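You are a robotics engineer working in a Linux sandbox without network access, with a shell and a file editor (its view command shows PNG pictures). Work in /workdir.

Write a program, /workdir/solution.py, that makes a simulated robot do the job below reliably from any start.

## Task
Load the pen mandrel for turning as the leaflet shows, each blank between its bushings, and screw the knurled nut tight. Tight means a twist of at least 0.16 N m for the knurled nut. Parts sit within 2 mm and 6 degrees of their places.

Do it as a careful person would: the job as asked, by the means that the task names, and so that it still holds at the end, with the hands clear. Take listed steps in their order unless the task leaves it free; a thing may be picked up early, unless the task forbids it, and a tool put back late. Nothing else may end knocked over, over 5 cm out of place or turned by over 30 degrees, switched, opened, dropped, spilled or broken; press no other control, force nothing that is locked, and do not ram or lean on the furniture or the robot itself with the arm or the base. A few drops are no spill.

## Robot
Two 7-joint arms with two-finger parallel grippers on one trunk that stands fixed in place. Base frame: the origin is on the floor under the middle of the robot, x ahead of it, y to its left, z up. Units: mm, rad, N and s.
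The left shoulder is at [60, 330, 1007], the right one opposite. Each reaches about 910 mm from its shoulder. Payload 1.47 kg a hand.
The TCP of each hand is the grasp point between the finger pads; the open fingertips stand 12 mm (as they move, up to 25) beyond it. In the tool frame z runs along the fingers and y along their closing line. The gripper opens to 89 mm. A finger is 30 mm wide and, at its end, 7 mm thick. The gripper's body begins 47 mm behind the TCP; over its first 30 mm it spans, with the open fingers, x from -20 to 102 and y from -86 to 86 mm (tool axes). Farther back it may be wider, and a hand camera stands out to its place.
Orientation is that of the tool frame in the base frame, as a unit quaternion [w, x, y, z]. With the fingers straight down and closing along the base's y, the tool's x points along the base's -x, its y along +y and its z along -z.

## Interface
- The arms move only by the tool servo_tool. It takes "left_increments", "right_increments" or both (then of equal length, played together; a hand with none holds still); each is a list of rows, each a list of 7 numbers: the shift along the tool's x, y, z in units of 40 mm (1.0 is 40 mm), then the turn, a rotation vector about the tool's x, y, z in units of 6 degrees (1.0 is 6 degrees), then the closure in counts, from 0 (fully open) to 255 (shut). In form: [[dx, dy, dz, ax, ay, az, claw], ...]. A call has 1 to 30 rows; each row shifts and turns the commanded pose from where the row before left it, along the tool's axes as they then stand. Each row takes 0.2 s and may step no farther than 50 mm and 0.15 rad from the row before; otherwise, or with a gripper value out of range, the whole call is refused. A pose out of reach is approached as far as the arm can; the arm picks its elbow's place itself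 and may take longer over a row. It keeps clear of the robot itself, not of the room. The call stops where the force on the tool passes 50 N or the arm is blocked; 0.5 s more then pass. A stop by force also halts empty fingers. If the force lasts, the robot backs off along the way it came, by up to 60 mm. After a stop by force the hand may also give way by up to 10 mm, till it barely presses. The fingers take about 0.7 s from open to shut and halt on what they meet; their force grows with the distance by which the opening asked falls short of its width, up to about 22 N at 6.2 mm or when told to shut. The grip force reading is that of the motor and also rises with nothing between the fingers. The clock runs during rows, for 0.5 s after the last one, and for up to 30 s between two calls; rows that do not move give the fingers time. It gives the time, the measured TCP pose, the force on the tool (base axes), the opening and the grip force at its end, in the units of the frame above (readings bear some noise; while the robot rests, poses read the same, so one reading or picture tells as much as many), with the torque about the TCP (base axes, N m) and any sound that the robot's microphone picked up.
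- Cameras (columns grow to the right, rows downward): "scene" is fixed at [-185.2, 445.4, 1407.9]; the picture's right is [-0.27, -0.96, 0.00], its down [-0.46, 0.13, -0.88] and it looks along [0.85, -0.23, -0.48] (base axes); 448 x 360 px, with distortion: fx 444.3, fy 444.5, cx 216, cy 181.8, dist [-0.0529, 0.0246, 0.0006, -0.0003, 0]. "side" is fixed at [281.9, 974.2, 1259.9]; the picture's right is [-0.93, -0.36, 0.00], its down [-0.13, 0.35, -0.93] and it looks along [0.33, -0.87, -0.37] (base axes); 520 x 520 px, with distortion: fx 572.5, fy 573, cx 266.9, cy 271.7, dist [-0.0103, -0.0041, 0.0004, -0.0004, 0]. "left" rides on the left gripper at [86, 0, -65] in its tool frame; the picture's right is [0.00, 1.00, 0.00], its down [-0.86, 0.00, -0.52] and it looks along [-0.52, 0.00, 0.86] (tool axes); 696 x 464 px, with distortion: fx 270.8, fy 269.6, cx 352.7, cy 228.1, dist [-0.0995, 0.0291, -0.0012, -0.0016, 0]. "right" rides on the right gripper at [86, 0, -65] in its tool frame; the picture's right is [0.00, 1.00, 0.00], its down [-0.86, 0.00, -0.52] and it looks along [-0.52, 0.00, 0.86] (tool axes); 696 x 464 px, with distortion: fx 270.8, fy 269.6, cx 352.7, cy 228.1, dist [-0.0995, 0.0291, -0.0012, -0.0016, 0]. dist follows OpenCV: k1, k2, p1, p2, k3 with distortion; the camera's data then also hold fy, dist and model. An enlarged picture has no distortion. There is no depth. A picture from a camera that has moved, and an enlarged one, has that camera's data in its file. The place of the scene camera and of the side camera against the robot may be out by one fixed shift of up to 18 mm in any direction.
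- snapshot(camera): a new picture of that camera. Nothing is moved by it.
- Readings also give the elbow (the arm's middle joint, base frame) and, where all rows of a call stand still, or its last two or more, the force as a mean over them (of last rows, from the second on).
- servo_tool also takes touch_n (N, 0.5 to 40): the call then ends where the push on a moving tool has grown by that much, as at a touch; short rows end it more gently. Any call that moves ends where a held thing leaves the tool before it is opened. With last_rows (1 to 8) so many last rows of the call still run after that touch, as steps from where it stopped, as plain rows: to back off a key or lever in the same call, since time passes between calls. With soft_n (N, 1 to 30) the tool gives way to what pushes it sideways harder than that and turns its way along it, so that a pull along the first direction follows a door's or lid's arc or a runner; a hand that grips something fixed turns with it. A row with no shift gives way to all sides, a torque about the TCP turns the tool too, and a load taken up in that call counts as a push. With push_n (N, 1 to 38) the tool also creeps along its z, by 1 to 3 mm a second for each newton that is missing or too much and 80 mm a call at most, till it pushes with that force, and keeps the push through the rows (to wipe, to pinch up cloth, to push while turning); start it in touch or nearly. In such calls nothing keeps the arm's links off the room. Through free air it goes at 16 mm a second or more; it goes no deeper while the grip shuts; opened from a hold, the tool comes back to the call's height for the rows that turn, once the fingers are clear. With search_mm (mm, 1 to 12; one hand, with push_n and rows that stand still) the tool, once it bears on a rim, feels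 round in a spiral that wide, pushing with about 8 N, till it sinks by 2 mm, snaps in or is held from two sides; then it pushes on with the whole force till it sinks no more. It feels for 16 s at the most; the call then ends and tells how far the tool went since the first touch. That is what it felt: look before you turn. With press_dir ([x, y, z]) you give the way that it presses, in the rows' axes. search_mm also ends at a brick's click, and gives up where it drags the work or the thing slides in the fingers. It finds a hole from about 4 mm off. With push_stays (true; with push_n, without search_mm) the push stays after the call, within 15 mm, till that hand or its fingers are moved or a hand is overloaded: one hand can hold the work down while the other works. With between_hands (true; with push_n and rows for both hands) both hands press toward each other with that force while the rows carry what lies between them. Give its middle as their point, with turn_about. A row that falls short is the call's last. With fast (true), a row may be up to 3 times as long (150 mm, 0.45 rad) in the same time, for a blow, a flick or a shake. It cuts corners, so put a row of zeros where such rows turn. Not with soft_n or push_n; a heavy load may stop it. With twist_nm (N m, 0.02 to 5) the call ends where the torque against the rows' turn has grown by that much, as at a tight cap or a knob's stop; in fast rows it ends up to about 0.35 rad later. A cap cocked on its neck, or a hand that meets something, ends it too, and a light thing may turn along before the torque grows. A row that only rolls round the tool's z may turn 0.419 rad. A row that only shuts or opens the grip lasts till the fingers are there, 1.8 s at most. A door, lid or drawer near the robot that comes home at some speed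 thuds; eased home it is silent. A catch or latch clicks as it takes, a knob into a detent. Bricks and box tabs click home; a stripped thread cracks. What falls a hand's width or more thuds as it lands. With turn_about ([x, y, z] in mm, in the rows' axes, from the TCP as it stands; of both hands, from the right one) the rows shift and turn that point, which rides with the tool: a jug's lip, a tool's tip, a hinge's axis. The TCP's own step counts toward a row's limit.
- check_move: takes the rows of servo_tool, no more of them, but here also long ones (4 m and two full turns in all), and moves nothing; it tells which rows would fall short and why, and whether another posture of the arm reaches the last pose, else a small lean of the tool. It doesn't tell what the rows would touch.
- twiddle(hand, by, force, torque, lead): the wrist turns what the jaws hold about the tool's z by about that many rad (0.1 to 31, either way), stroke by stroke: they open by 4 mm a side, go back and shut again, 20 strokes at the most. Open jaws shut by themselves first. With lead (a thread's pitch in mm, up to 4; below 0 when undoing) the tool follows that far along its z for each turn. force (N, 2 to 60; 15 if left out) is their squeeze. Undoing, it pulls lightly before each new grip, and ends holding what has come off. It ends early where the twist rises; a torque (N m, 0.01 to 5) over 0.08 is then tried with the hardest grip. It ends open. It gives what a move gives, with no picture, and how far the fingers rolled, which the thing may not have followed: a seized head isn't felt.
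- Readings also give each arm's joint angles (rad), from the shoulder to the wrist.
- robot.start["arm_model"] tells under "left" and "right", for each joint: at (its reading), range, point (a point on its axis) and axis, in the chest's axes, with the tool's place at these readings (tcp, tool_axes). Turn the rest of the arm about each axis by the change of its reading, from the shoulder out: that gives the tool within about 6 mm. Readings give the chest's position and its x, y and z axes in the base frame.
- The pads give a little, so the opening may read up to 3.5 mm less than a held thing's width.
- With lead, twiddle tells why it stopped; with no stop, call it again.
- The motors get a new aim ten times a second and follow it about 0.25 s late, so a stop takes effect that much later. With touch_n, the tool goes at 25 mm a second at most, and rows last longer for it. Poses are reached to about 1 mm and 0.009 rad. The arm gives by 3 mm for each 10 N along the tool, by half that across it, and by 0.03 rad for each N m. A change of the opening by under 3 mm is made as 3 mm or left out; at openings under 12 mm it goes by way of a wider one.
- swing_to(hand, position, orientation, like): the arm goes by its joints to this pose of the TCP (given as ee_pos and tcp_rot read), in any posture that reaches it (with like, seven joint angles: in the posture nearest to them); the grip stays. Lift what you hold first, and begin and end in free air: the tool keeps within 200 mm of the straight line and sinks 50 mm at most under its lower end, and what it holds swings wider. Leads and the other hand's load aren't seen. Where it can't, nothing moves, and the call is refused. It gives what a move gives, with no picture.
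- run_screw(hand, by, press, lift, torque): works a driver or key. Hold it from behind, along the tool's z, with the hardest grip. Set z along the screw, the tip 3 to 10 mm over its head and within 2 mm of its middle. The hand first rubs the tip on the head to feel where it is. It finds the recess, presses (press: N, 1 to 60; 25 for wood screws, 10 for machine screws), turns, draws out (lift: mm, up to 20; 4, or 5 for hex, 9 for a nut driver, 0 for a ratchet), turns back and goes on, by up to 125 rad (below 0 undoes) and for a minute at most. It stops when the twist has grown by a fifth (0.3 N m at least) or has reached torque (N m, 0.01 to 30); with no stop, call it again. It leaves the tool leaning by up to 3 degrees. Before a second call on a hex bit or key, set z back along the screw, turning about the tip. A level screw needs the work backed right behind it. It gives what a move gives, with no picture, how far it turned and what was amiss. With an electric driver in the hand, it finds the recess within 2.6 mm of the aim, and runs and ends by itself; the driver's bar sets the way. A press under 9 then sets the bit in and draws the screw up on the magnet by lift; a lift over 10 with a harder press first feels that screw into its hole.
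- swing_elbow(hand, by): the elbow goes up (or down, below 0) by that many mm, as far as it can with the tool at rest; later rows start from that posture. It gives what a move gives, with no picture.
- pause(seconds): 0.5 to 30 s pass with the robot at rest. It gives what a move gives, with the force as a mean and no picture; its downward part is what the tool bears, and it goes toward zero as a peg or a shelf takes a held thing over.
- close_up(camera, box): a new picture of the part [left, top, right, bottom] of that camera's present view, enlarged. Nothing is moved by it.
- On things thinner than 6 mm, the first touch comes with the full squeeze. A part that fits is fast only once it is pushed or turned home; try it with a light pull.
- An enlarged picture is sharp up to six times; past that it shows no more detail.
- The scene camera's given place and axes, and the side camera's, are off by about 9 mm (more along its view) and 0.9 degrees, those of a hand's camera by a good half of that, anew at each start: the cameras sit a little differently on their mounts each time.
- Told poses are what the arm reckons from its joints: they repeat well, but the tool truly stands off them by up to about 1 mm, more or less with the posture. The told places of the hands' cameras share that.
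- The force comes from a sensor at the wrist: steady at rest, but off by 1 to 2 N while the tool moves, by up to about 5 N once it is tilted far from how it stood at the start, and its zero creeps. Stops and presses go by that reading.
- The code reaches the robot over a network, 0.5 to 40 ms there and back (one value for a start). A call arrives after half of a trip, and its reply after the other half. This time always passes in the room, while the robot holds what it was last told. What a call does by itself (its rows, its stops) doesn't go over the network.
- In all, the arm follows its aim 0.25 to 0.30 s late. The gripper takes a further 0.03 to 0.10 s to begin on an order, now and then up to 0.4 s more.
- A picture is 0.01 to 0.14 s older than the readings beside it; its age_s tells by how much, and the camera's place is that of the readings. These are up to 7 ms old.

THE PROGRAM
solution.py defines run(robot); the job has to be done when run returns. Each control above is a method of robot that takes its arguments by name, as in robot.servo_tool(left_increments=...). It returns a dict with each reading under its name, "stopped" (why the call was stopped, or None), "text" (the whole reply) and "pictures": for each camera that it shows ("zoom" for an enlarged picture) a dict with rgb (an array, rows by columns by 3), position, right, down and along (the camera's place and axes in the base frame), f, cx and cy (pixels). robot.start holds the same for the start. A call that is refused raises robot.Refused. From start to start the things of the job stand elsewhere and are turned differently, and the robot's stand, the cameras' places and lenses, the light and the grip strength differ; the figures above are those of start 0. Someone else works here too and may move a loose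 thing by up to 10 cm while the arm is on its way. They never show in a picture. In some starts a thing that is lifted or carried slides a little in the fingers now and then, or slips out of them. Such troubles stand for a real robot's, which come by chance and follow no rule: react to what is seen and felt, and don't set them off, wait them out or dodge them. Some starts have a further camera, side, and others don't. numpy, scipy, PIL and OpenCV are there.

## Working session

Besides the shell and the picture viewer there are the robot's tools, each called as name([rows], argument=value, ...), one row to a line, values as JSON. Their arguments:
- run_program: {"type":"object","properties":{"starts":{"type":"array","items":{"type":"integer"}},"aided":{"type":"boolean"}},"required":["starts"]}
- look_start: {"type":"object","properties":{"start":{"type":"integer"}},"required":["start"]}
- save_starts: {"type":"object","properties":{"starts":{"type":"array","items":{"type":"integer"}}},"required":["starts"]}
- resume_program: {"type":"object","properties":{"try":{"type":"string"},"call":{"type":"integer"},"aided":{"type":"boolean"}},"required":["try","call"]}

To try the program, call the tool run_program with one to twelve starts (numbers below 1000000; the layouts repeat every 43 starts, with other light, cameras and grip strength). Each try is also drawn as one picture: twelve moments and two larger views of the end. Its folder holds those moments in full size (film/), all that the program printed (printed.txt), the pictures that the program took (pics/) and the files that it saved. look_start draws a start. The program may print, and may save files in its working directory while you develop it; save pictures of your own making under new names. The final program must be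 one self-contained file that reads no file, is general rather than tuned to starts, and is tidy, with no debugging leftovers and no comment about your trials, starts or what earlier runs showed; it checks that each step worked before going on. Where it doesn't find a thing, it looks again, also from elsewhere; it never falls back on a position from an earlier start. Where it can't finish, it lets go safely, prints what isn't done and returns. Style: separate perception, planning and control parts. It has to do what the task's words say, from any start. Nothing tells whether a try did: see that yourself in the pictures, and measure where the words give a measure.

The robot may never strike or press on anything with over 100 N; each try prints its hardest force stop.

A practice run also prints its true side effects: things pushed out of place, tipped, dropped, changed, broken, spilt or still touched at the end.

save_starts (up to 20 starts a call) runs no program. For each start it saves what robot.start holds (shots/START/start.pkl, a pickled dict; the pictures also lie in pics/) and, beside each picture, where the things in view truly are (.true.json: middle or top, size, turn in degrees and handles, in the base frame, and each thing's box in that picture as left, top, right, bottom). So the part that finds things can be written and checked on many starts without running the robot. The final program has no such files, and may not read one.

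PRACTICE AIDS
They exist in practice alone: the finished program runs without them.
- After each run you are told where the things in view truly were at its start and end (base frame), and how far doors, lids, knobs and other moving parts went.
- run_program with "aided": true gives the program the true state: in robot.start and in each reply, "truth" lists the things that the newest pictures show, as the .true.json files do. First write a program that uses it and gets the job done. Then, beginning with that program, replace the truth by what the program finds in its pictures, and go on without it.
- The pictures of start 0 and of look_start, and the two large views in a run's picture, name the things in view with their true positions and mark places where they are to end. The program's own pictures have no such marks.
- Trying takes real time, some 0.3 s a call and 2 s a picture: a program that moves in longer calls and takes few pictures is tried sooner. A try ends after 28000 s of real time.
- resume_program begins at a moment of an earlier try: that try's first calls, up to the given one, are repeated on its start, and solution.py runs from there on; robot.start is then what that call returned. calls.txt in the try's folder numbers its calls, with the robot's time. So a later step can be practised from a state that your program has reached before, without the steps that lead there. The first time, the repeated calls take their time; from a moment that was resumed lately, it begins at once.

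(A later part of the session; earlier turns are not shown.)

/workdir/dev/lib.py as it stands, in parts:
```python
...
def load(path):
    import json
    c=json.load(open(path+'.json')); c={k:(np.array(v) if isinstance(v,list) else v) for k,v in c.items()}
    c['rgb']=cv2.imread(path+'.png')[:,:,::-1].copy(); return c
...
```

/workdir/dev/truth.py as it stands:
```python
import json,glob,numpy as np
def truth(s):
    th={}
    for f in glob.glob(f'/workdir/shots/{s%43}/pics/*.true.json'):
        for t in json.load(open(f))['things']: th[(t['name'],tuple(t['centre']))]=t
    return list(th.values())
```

View /workdir/v/a.png

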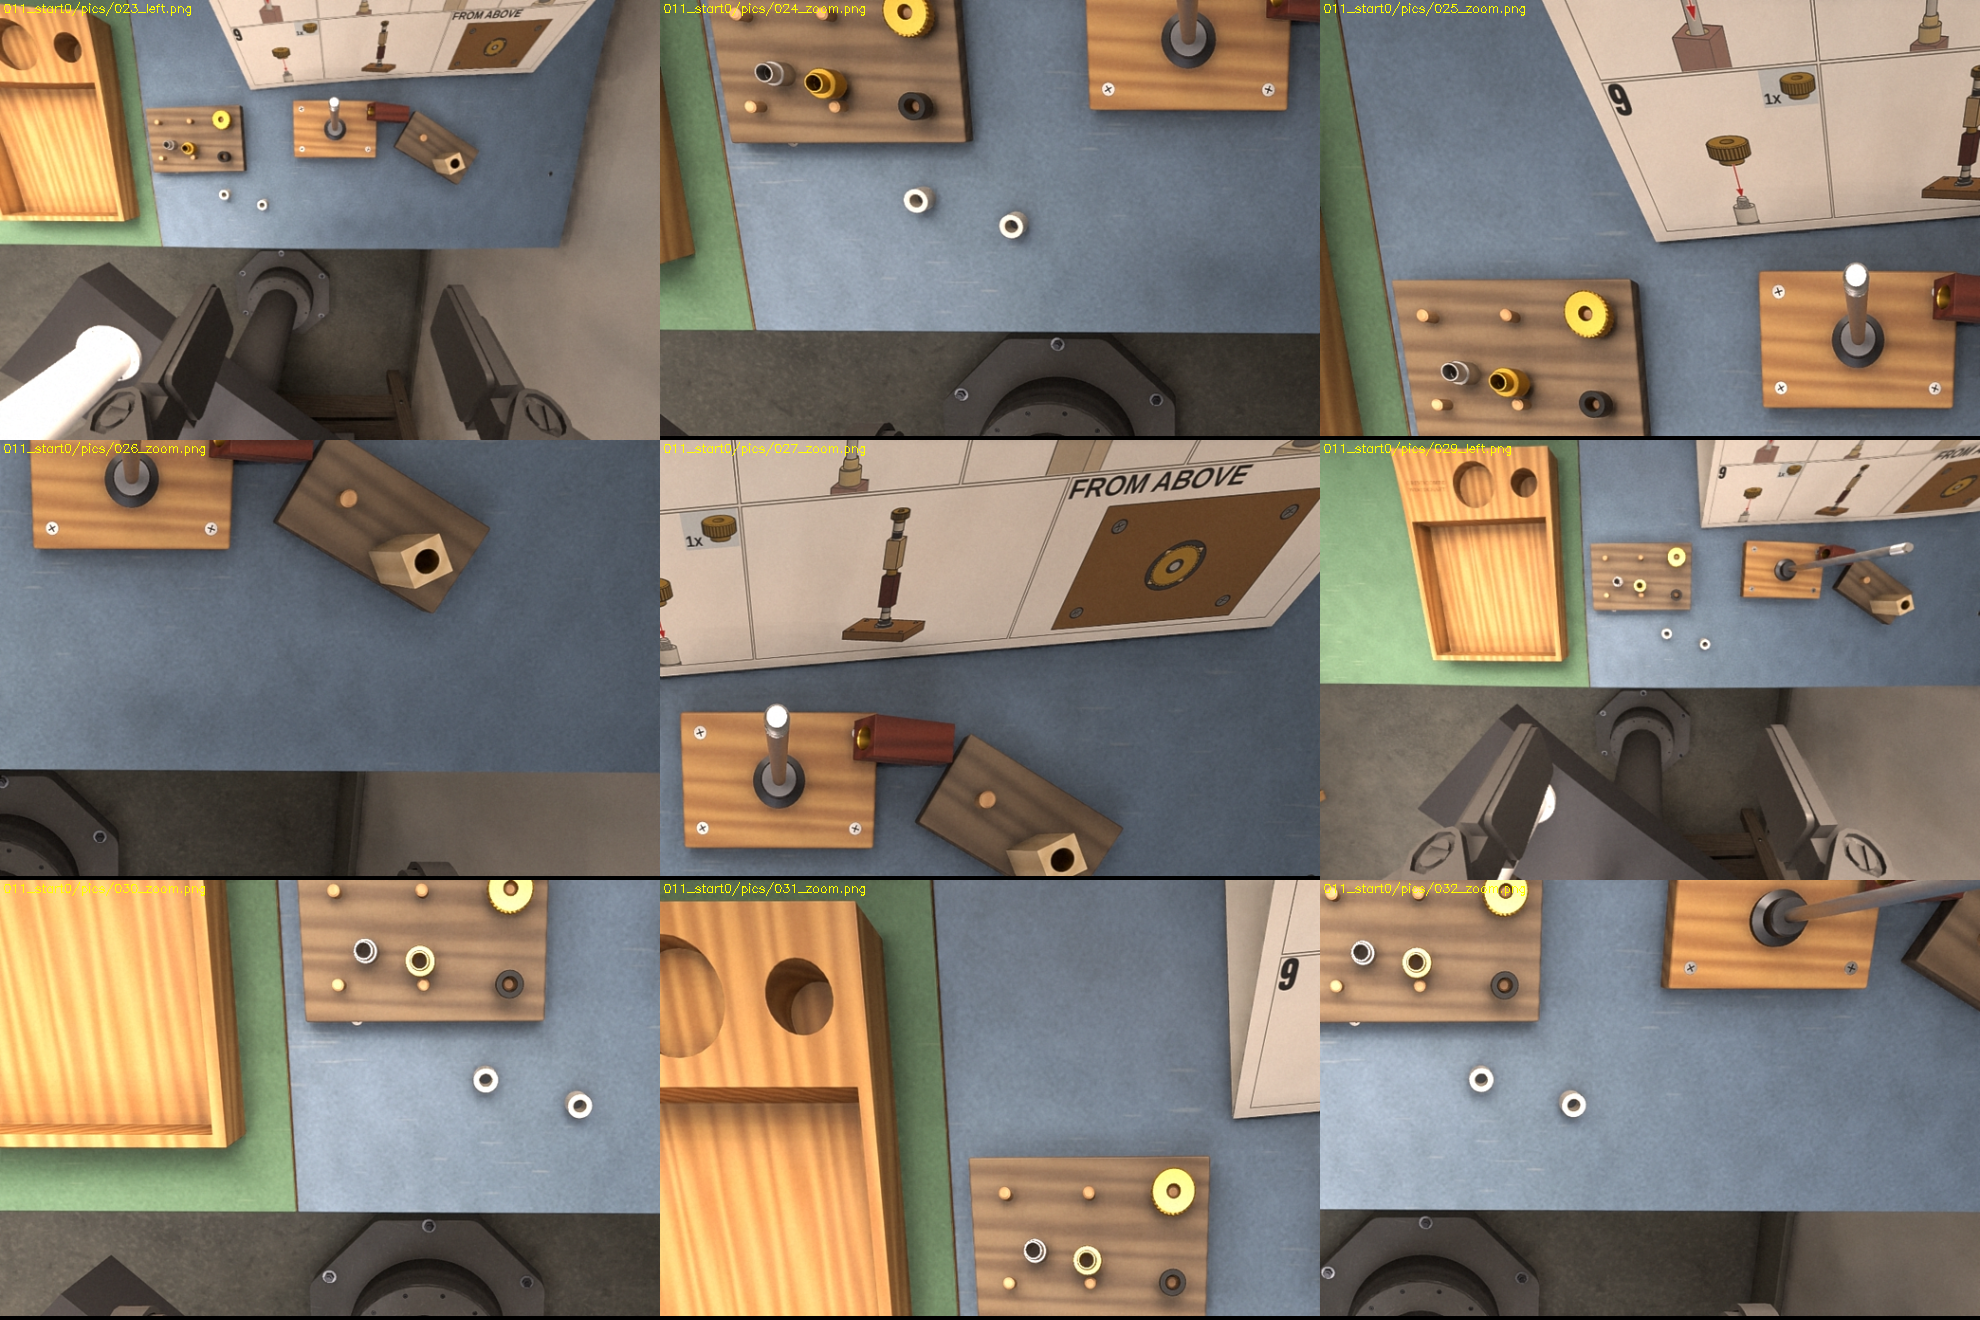

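View /workdir/v/b.png

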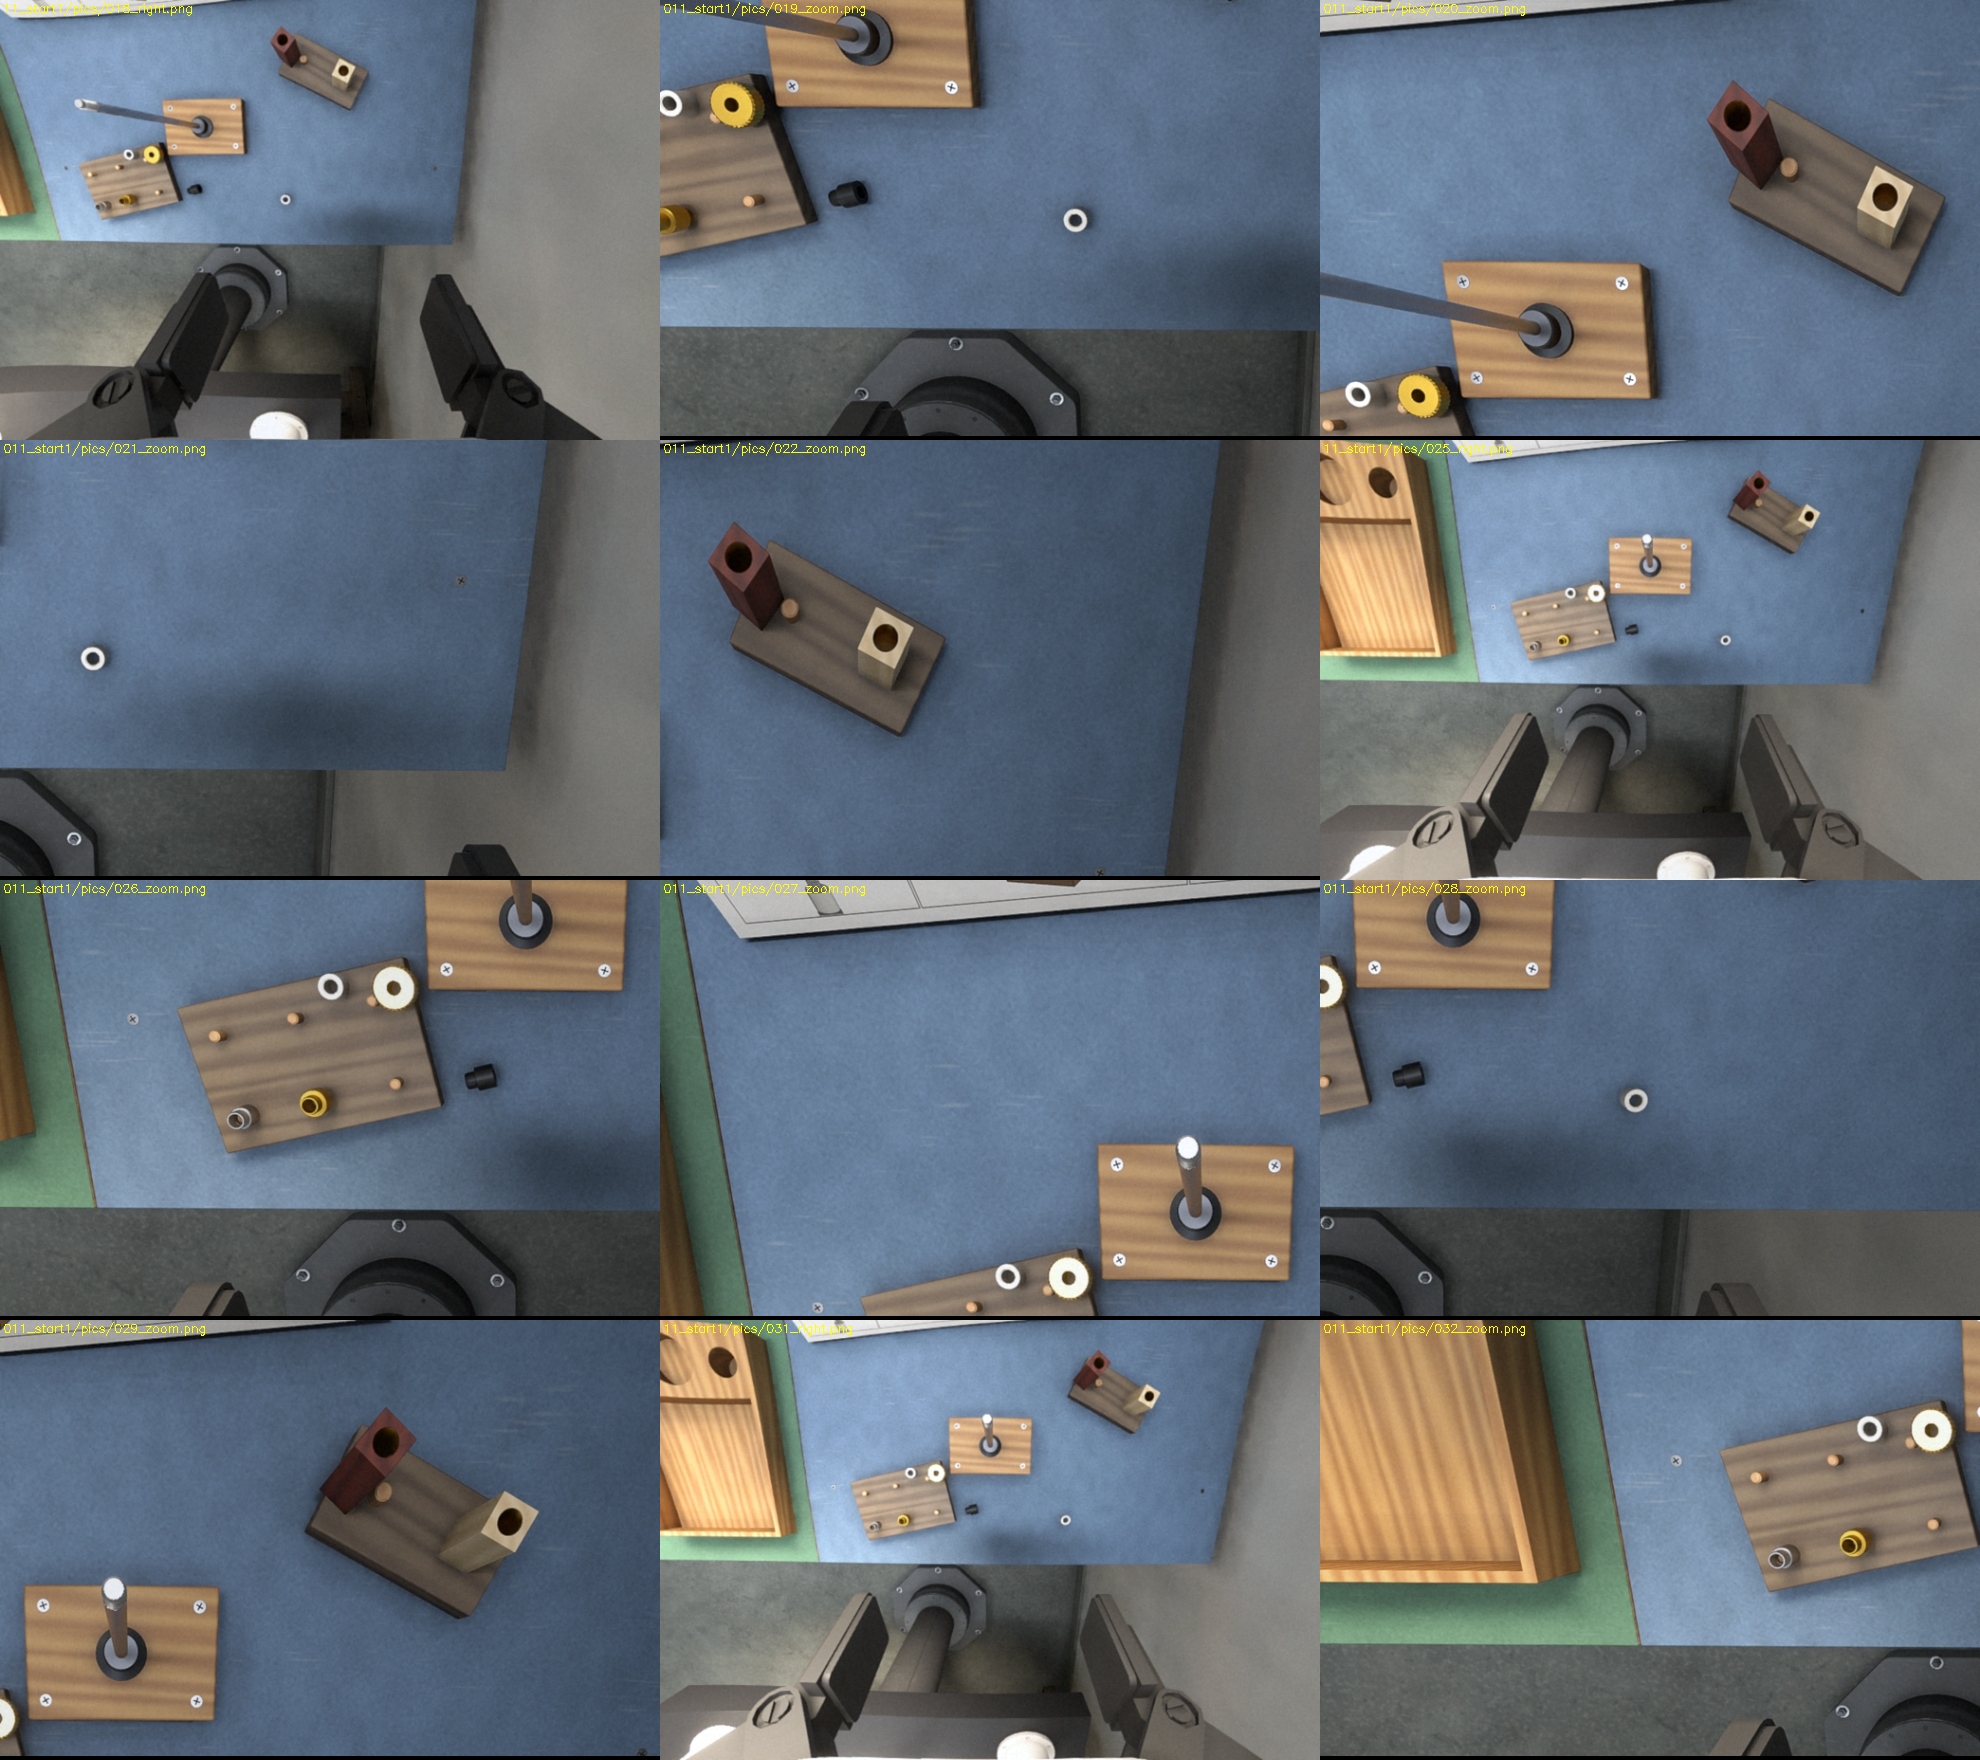

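```bash
cd /workdir && python3 - <<'E'
import sys; sys.path.insert(0,'dev')
from truth import truth
for s in range(43):
    th=truth(s)
    print(s,' | '.join(f"{t['name'][:5]} {t['centre'][0]:.0f},{t['centre'][1]:.0f},{t['centre'][2]:.0f} t{t['tilt']}" for t in sorted(th,key=lambda t:t['name']) if t['name'] in ('spacer','steel bushing','long pen blank','brass bushing','short pen blank','black bushing','knurled nut')))
print({t['name'] for s in range(43) for t in truth(s)})
E
```

```text
0 black 523,396,754 t0 | brass 496,441,758 t0 | knurl 559,433,752 t0 | long  732,272,753 t63 | short 744,165,769 t0 | space 503,310,737 t0 | space 473,363,737 t180 | steel 477,468,754 t0
1 black 592,-221,738 t90 | brass 580,-120,758 t0 | knurl 649,-172,752 t0 | long  783,-382,774 t0 | short 751,-455,769 t0 | space 649,-134,752 t0 | space 578,-369,737 t0 | steel 569,-71,754 t0
2 black 663,-93,754 t0 | brass 652,-51,758 t0 | knurl 700,-105,752 t0 | long  682,-376,774 t0 | short 686,-431,769 t0 | space 736,-42,737 t0 | space 543,-113,737 t0 | steel 656,-1,754 t0
3 black 546,337,754 t0 | brass 511,373,758 t0 | knurl 583,373,752 t0 | long  717,183,741 t90 | short 835,130,769 t0 | space 610,273,737 t0 | space 435,343,737 t0 | steel 476,409,754 t0
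4 black 711,-89,754 t0 | brass 697,-41,758 t0 | knurl 761,-74,752 t0 | long  612,-212,774 t0 | short 585,-309,769 t0 | space 669,75,737 t180 | space 568,44,737 t0 | steel 683,7,754 t0
5 black 563,399,754 t0 | brass 493,427,758 t0 | knurl 577,449,752 t0 | long  702,172,774 t0 | short 736,122,769 t0 | space 740,327,737 t0 | space 426,405,737 t0 | steel 467,425,754 t0
6 black 646,-149,754 t0 | brass 645,-96,758 t0 | knurl 695,-130,752 t0 | long  675,-332,759 t0 | short 569,-391,769 t0 | space 649,49,737 t0 | space 792,-103,737 t0 | steel 610,-56,754 t0
7 black 545,358,754 t0 | brass 521,410,758 t0 | knurl 583,394,752 t0 | long  758,208,774 t0 | short 782,131,769 t0 | space 641,408,737 t0 | space 643,175,737 t0 | steel 477,431,754 t0
8 black 559,330,739 t0 | brass 497,432,758 t0 | knurl 588,412,752 t0 | long  723,143,774 t0 | short 731,83,769 t0 | space 658,407,737 t90 | space 674,419,737 t0 | steel 470,474,754 t0
9 black 580,-77,754 t0 | brass 605,-46,758 t0 | knurl 639,-116,752 t0 | long  639,-380,774 t0 | short 646,-421,769 t0 | space 728,-128,737 t0 | space 599,-261,737 t0 | steel 616,16,754 t0
10 black 570,336,754 t0 | brass 530,366,758 t0 | knurl 601,378,752 t0 | long  754,230,774 t0 | short 756,191,769 t0 | space 608,281,737 t0 | space 758,328,737 t0 | steel 489,395,754 t0
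11 black 532,390,754 t0 | brass 494,423,758 t0 | knurl 566,430,752 t0 | long  719,212,741 t90 | short 713,85,769 t0 | space 590,334,737 t0 | space 635,451,737 t0 | steel 471,463,754 t0
12 black 518,321,754 t0 | brass 480,353,758 t0 | knurl 552,361,752 t0 | long  618,196,741 t90 | short 738,146,769 t0 | space 501,521,737 t0 | space 787,244,737 t0 | steel 442,385,754 t0
13 black 501,342,754 t0 | brass 493,397,758 t0 | knurl 547,367,752 t0 | long  698,139,774 t0 | short 767,110,769 t0 | space 709,354,737 t0 | space 657,408,737 t0 | steel 452,429,754 t0
14 black 548,349,754 t0 | brass 519,391,758 t0 | knurl 590,379,752 t0 | long  709,228,759 t0 | short 891,173,769 t0 | space 462,317,737 t0 | space 678,384,737 t0 | steel 491,432,754 t0
15 black 617,412,754 t0 | brass 576,441,758 t0 | knurl 647,454,752 t0 | long  760,167,774 t0 | short 834,171,769 t0 | space 409,411,737 t0 | space 477,502,737 t0 | steel 535,470,754 t0
16 black 587,-80,754 t0 | brass 589,-50,758 t0 | knurl 637,-96,752 t0 | long  608,-382,774 t0 | short 624,-440,769 t0 | space 561,-204,737 t0 | space 556,-258,737 t0 | steel 617,15,754 t0
17 black 566,364,754 t0 | brass 541,407,758 t0 | knurl 611,389,752 t0 | long  744,153,774 t0 | short 822,140,769 t0 | space 754,295,737 t0 | space 417,392,737 t0 | steel 516,450,754 t0
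18 black 620,373,739 t0 | brass 558,427,758 t0 | knurl 656,424,752 t0 | long  690,151,774 t0 | short 735,146,769 t0 | space 638,264,737 t0 | space 486,287,737 t0 | steel 526,465,754 t0
19 black 621,-49,754 t0 | brass 637,-2,758 t0 | knurl 671,-65,752 t0 | long  630,-363,774 t0 | short 618,-422,769 t0 | space 555,54,737 t0 | space 563,-255,737 t0 | steel 653,46,754 t0
20 black 641,-116,754 t0 | brass 626,-69,758 t0 | knurl 706,-111,752 t0 | long  637,-376,759 t0 | short 606,-474,769 t0 | space 549,-256,737 t0 | space 557,-191,737 t0 | steel 610,-21,754 t0
21 black 514,380,754 t0 | brass 481,418,758 t0 | knurl 553,415,752 t0 | long  699,223,759 t0 | short 741,59,769 t0 | space 516,335,737 t0 | space 442,360,737 t0 | steel 448,456,754 t0
22 black 563,-171,754 t0 | brass 558,-121,758 t0 | knurl 615,-165,752 t0 | long  717,-386,774 t0 | short 677,-430,769 t0 | space 720,28,737 t0 | space 767,-330,737 t0 | steel 554,-85,754 t0
23 black 549,316,754 t0 | brass 497,353,758 t0 | knurl 569,364,752 t0 | long  703,235,759 t0 | short 787,123,769 t0 | space 617,279,737 t0 | space 409,429,737 t0 | steel 459,370,754 t0
24 black 551,343,754 t0 | brass 524,361,758 t0 | knurl 585,383,752 t0 | long  760,174,774 t0 | short 800,129,769 t0 | space 662,379,737 t0 | space 700,129,737 t0 | steel 500,386,754 t0
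25 black 575,-133,754 t0 | brass 566,-81,758 t0 | knurl 626,-142,752 t0 | long  689,-427,774 t0 | short 663,-497,769 t0 | space 754,-26,737 t0 | space 612,-302,737 t0 | steel 592,-34,754 t0
26 black 609,384,754 t0 | brass 571,417,758 t0 | knurl 643,423,752 t0 | long  650,204,774 t0 | short 694,163,769 t0 | space 431,373,737 t0 | space 582,362,737 t0 | steel 535,460,754 t0
27 black 530,397,754 t0 | brass 501,437,758 t0 | knurl 588,417,752 t0 | long  717,250,759 t0 | short 750,137,769 t0 | space 474,313,737 t0 | space 627,168,737 t0 | steel 471,478,754 t0
28 black 615,-111,754 t0 | brass 586,-70,758 t0 | knurl 657,-82,752 t0 | long  588,-304,774 t0 | short 602,-362,769 t0 | space 742,-274,737 t0 | space 735,-372,737 t0 | steel 558,-29,754 t0
29 black 563,-98,754 t0 | brass 580,-67,758 t0 | knurl 631,-118,752 t0 | long  643,-372,774 t0 | short 662,-409,769 t0 | space 669,-168,737 t0 | space 607,-257,737 t0 | steel 581,-17,754 t0
30 black 511,370,754 t0 | brass 487,414,758 t0 | knurl 557,395,752 t0 | long  716,233,759 t0 | short 782,125,769 t0 | space 768,277,737 t0 | space 564,513,737 t0 | steel 451,459,754 t0
31 black 508,362,754 t0 | brass 486,391,758 t0 | knurl 558,391,752 t0 | long  709,245,759 t0 | short 725,119,769 t0 | space 474,532,737 t0 | space 526,559,737 t0 | steel 451,427,754 t0
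32 black 649,-94,754 t0 | brass 659,-34,758 t0 | knurl 701,-94,752 t0 | long  714,-348,774 t0 | short 703,-399,769 t0 | space 598,-132,737 t0 | space 569,29,737 t0 | steel 649,6,754 t0
33 black 542,349,754 t0 | brass 507,401,758 t0 | knurl 579,402,752 t0 | long  653,170,774 t0 | short 677,115,769 t0 | space 540,289,737 t0 | space 417,437,737 t0 | steel 472,436,754 t0
34 black 522,338,754 t0 | brass 501,383,758 t0 | knurl 569,360,752 t0 | long  739,132,774 t0 | short 749,75,769 t0 | space 655,223,737 t0 | space 479,506,737 t0 | steel 496,432,754 t0
35 black 545,348,754 t0 | brass 509,382,758 t0 | knurl 581,386,752 t0 | long  642,190,774 t0 | short 687,151,769 t0 | space 488,288,737 t0 | space 687,234,737 t0 | steel 489,415,754 t0
36 black 522,344,754 t0 | brass 497,404,758 t0 | knurl 566,371,752 t0 | long  691,235,759 t0 | short 846,141,769 t0 | space 373,429,737 t0 | space 713,361,737 t0 | steel 469,429,754 t0
37 black 628,-149,754 t0 | brass 598,-108,758 t0 | knurl 670,-118,752 t0 | long  584,-215,741 t90 | short 579,-336,769 t0 | space 768,-227,737 t0 | space 709,25,737 t0 | steel 569,-68,754 t0
38 black 667,-136,754 t0 | brass 664,-86,758 t0 | knurl 719,-133,752 t0 | long  751,-278,741 t90 | short 701,-407,769 t0 | space 596,-71,737 t0 | space 611,-228,737 t0 | steel 656,-18,754 t0
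39 black 525,257,754 t0 | brass 471,281,758 t0 | knurl 576,296,752 t0 | long  663,147,774 t0 | short 687,111,769 t0 | space 434,400,737 t0 | space 413,369,737 t0 | steel 450,324,754 t0
40 black 691,-161,754 t0 | brass 712,-111,758 t0 | knurl 761,-172,752 t0 | long  633,-386,774 t0 | short 591,-461,769 t0 | space 587,-110,737 t0 | space 550,-63,737 t0 | steel 713,-68,754 t0
41 black 602,-79,754 t0 | brass 578,-54,758 t0 | knurl 645,-79,752 t0 | long  651,-295,759 t0 | short 643,-428,769 t0 | space 742,-199,737 t0 | space 760,9,737 t0 | steel 558,-8,754 t0
42 black 550,-147,754 t0 | brass 552,-85,758 t0 | knurl 585,-152,752 t0 | long  581,-264,774 t0 | short 603,-320,769 t0 | space 725,-165,737 t0 | space 759,-165,737 t0 | steel 579,-51,754 t0
{'kit tray', 'knurled nut', 'black bushing', 'brass bushing', 'long pen blank', 'spacer', 'short pen blank', 'steel bushing', 'bushing board'}
```

```bash
cd /workdir && python3 - <<'E'
import pickle,numpy as np,sys
np.set_printoptions(suppress=True,precision=2,linewidth=150)
s=pickle.load(open('shots/0/start.pkl','rb'))
m=s['arm_model']['left']
for k,v in m.items(): print(k,np.array(v))
sys.path.insert(0,'dev')
from truth import truth
for s in (0,1,4,10,25):
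  for t in truth(s):
    if t['name'] in('kit tray','bushing board'): print(s,t)
E
ls runs/009_start3 runs/009_start3/film; cat runs/011_start0/calls.txt | head -20
```

```text
at [-1.18 -0.52  0.56  1.84  0.28  1.75  2.51]
range [[-3.05  3.05]
 [-2.02  2.06]
 [-3.05  3.05]
 [-0.05  3.16]
 [-3.05  3.05]
 [-1.66  3.11]
 [-3.05  3.05]]
point [[ 60.  330.    0. ]
 [ 60.  330.    0. ]
 [  4.7 194.4 253.8]
 [ 45.2 219.4 276. ]
 [318.8 393.6 410.7]
 [318.8 393.6 410.7]
 [380.4 438.1 313.7]]
axis [[ 0.    0.   -1.  ]
 [-0.93  0.38  0.  ]
 [ 0.19  0.46 -0.87]
 [-0.61  0.75  0.27]
 [-0.79 -0.58 -0.18]
 [-0.59  0.81 -0.  ]
 [-0.    0.    1.  ]]
slides [False False False False False False False]
tcp [380.8 437.6 163.9]
tool_axes [[-1.  0. -0.]
 [ 0.  1. -0.]
 [ 0. -0. -1.]]
runs/009_start3:
calls.txt
film
film.png
pics
printed.txt
solution.py

runs/009_start3/film:
00_0s.png
01_7s.png
02_7s.png
03_12s.png
04_17s.png
05_23s.png
06_23s.png
07_29s.png
08_35s.png
09_40s.png
10_40s.png
11_45s.png
1 5.0 s swing_to
2 5.0 s close_up
3 10.4 s swing_to
4 10.4 s close_up
5 13.3 s swing_to
6 13.3 s close_up
7 16.4 s swing_to
8 16.4 s close_up
9 18.2 s swing_to
10 18.3 s close_up
11 21.7 s swing_to
12 21.7 s close_up
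13 22.0 s snapshot
14 22.1 s close_up
15 22.1 s close_up
16 22.2 s close_up
17 22.2 s close_up
18 23.8 s swing_to
19 23.8 s snapshot
20 23.9 s close_up
```

View /workdir/runs/011_start0/film.png

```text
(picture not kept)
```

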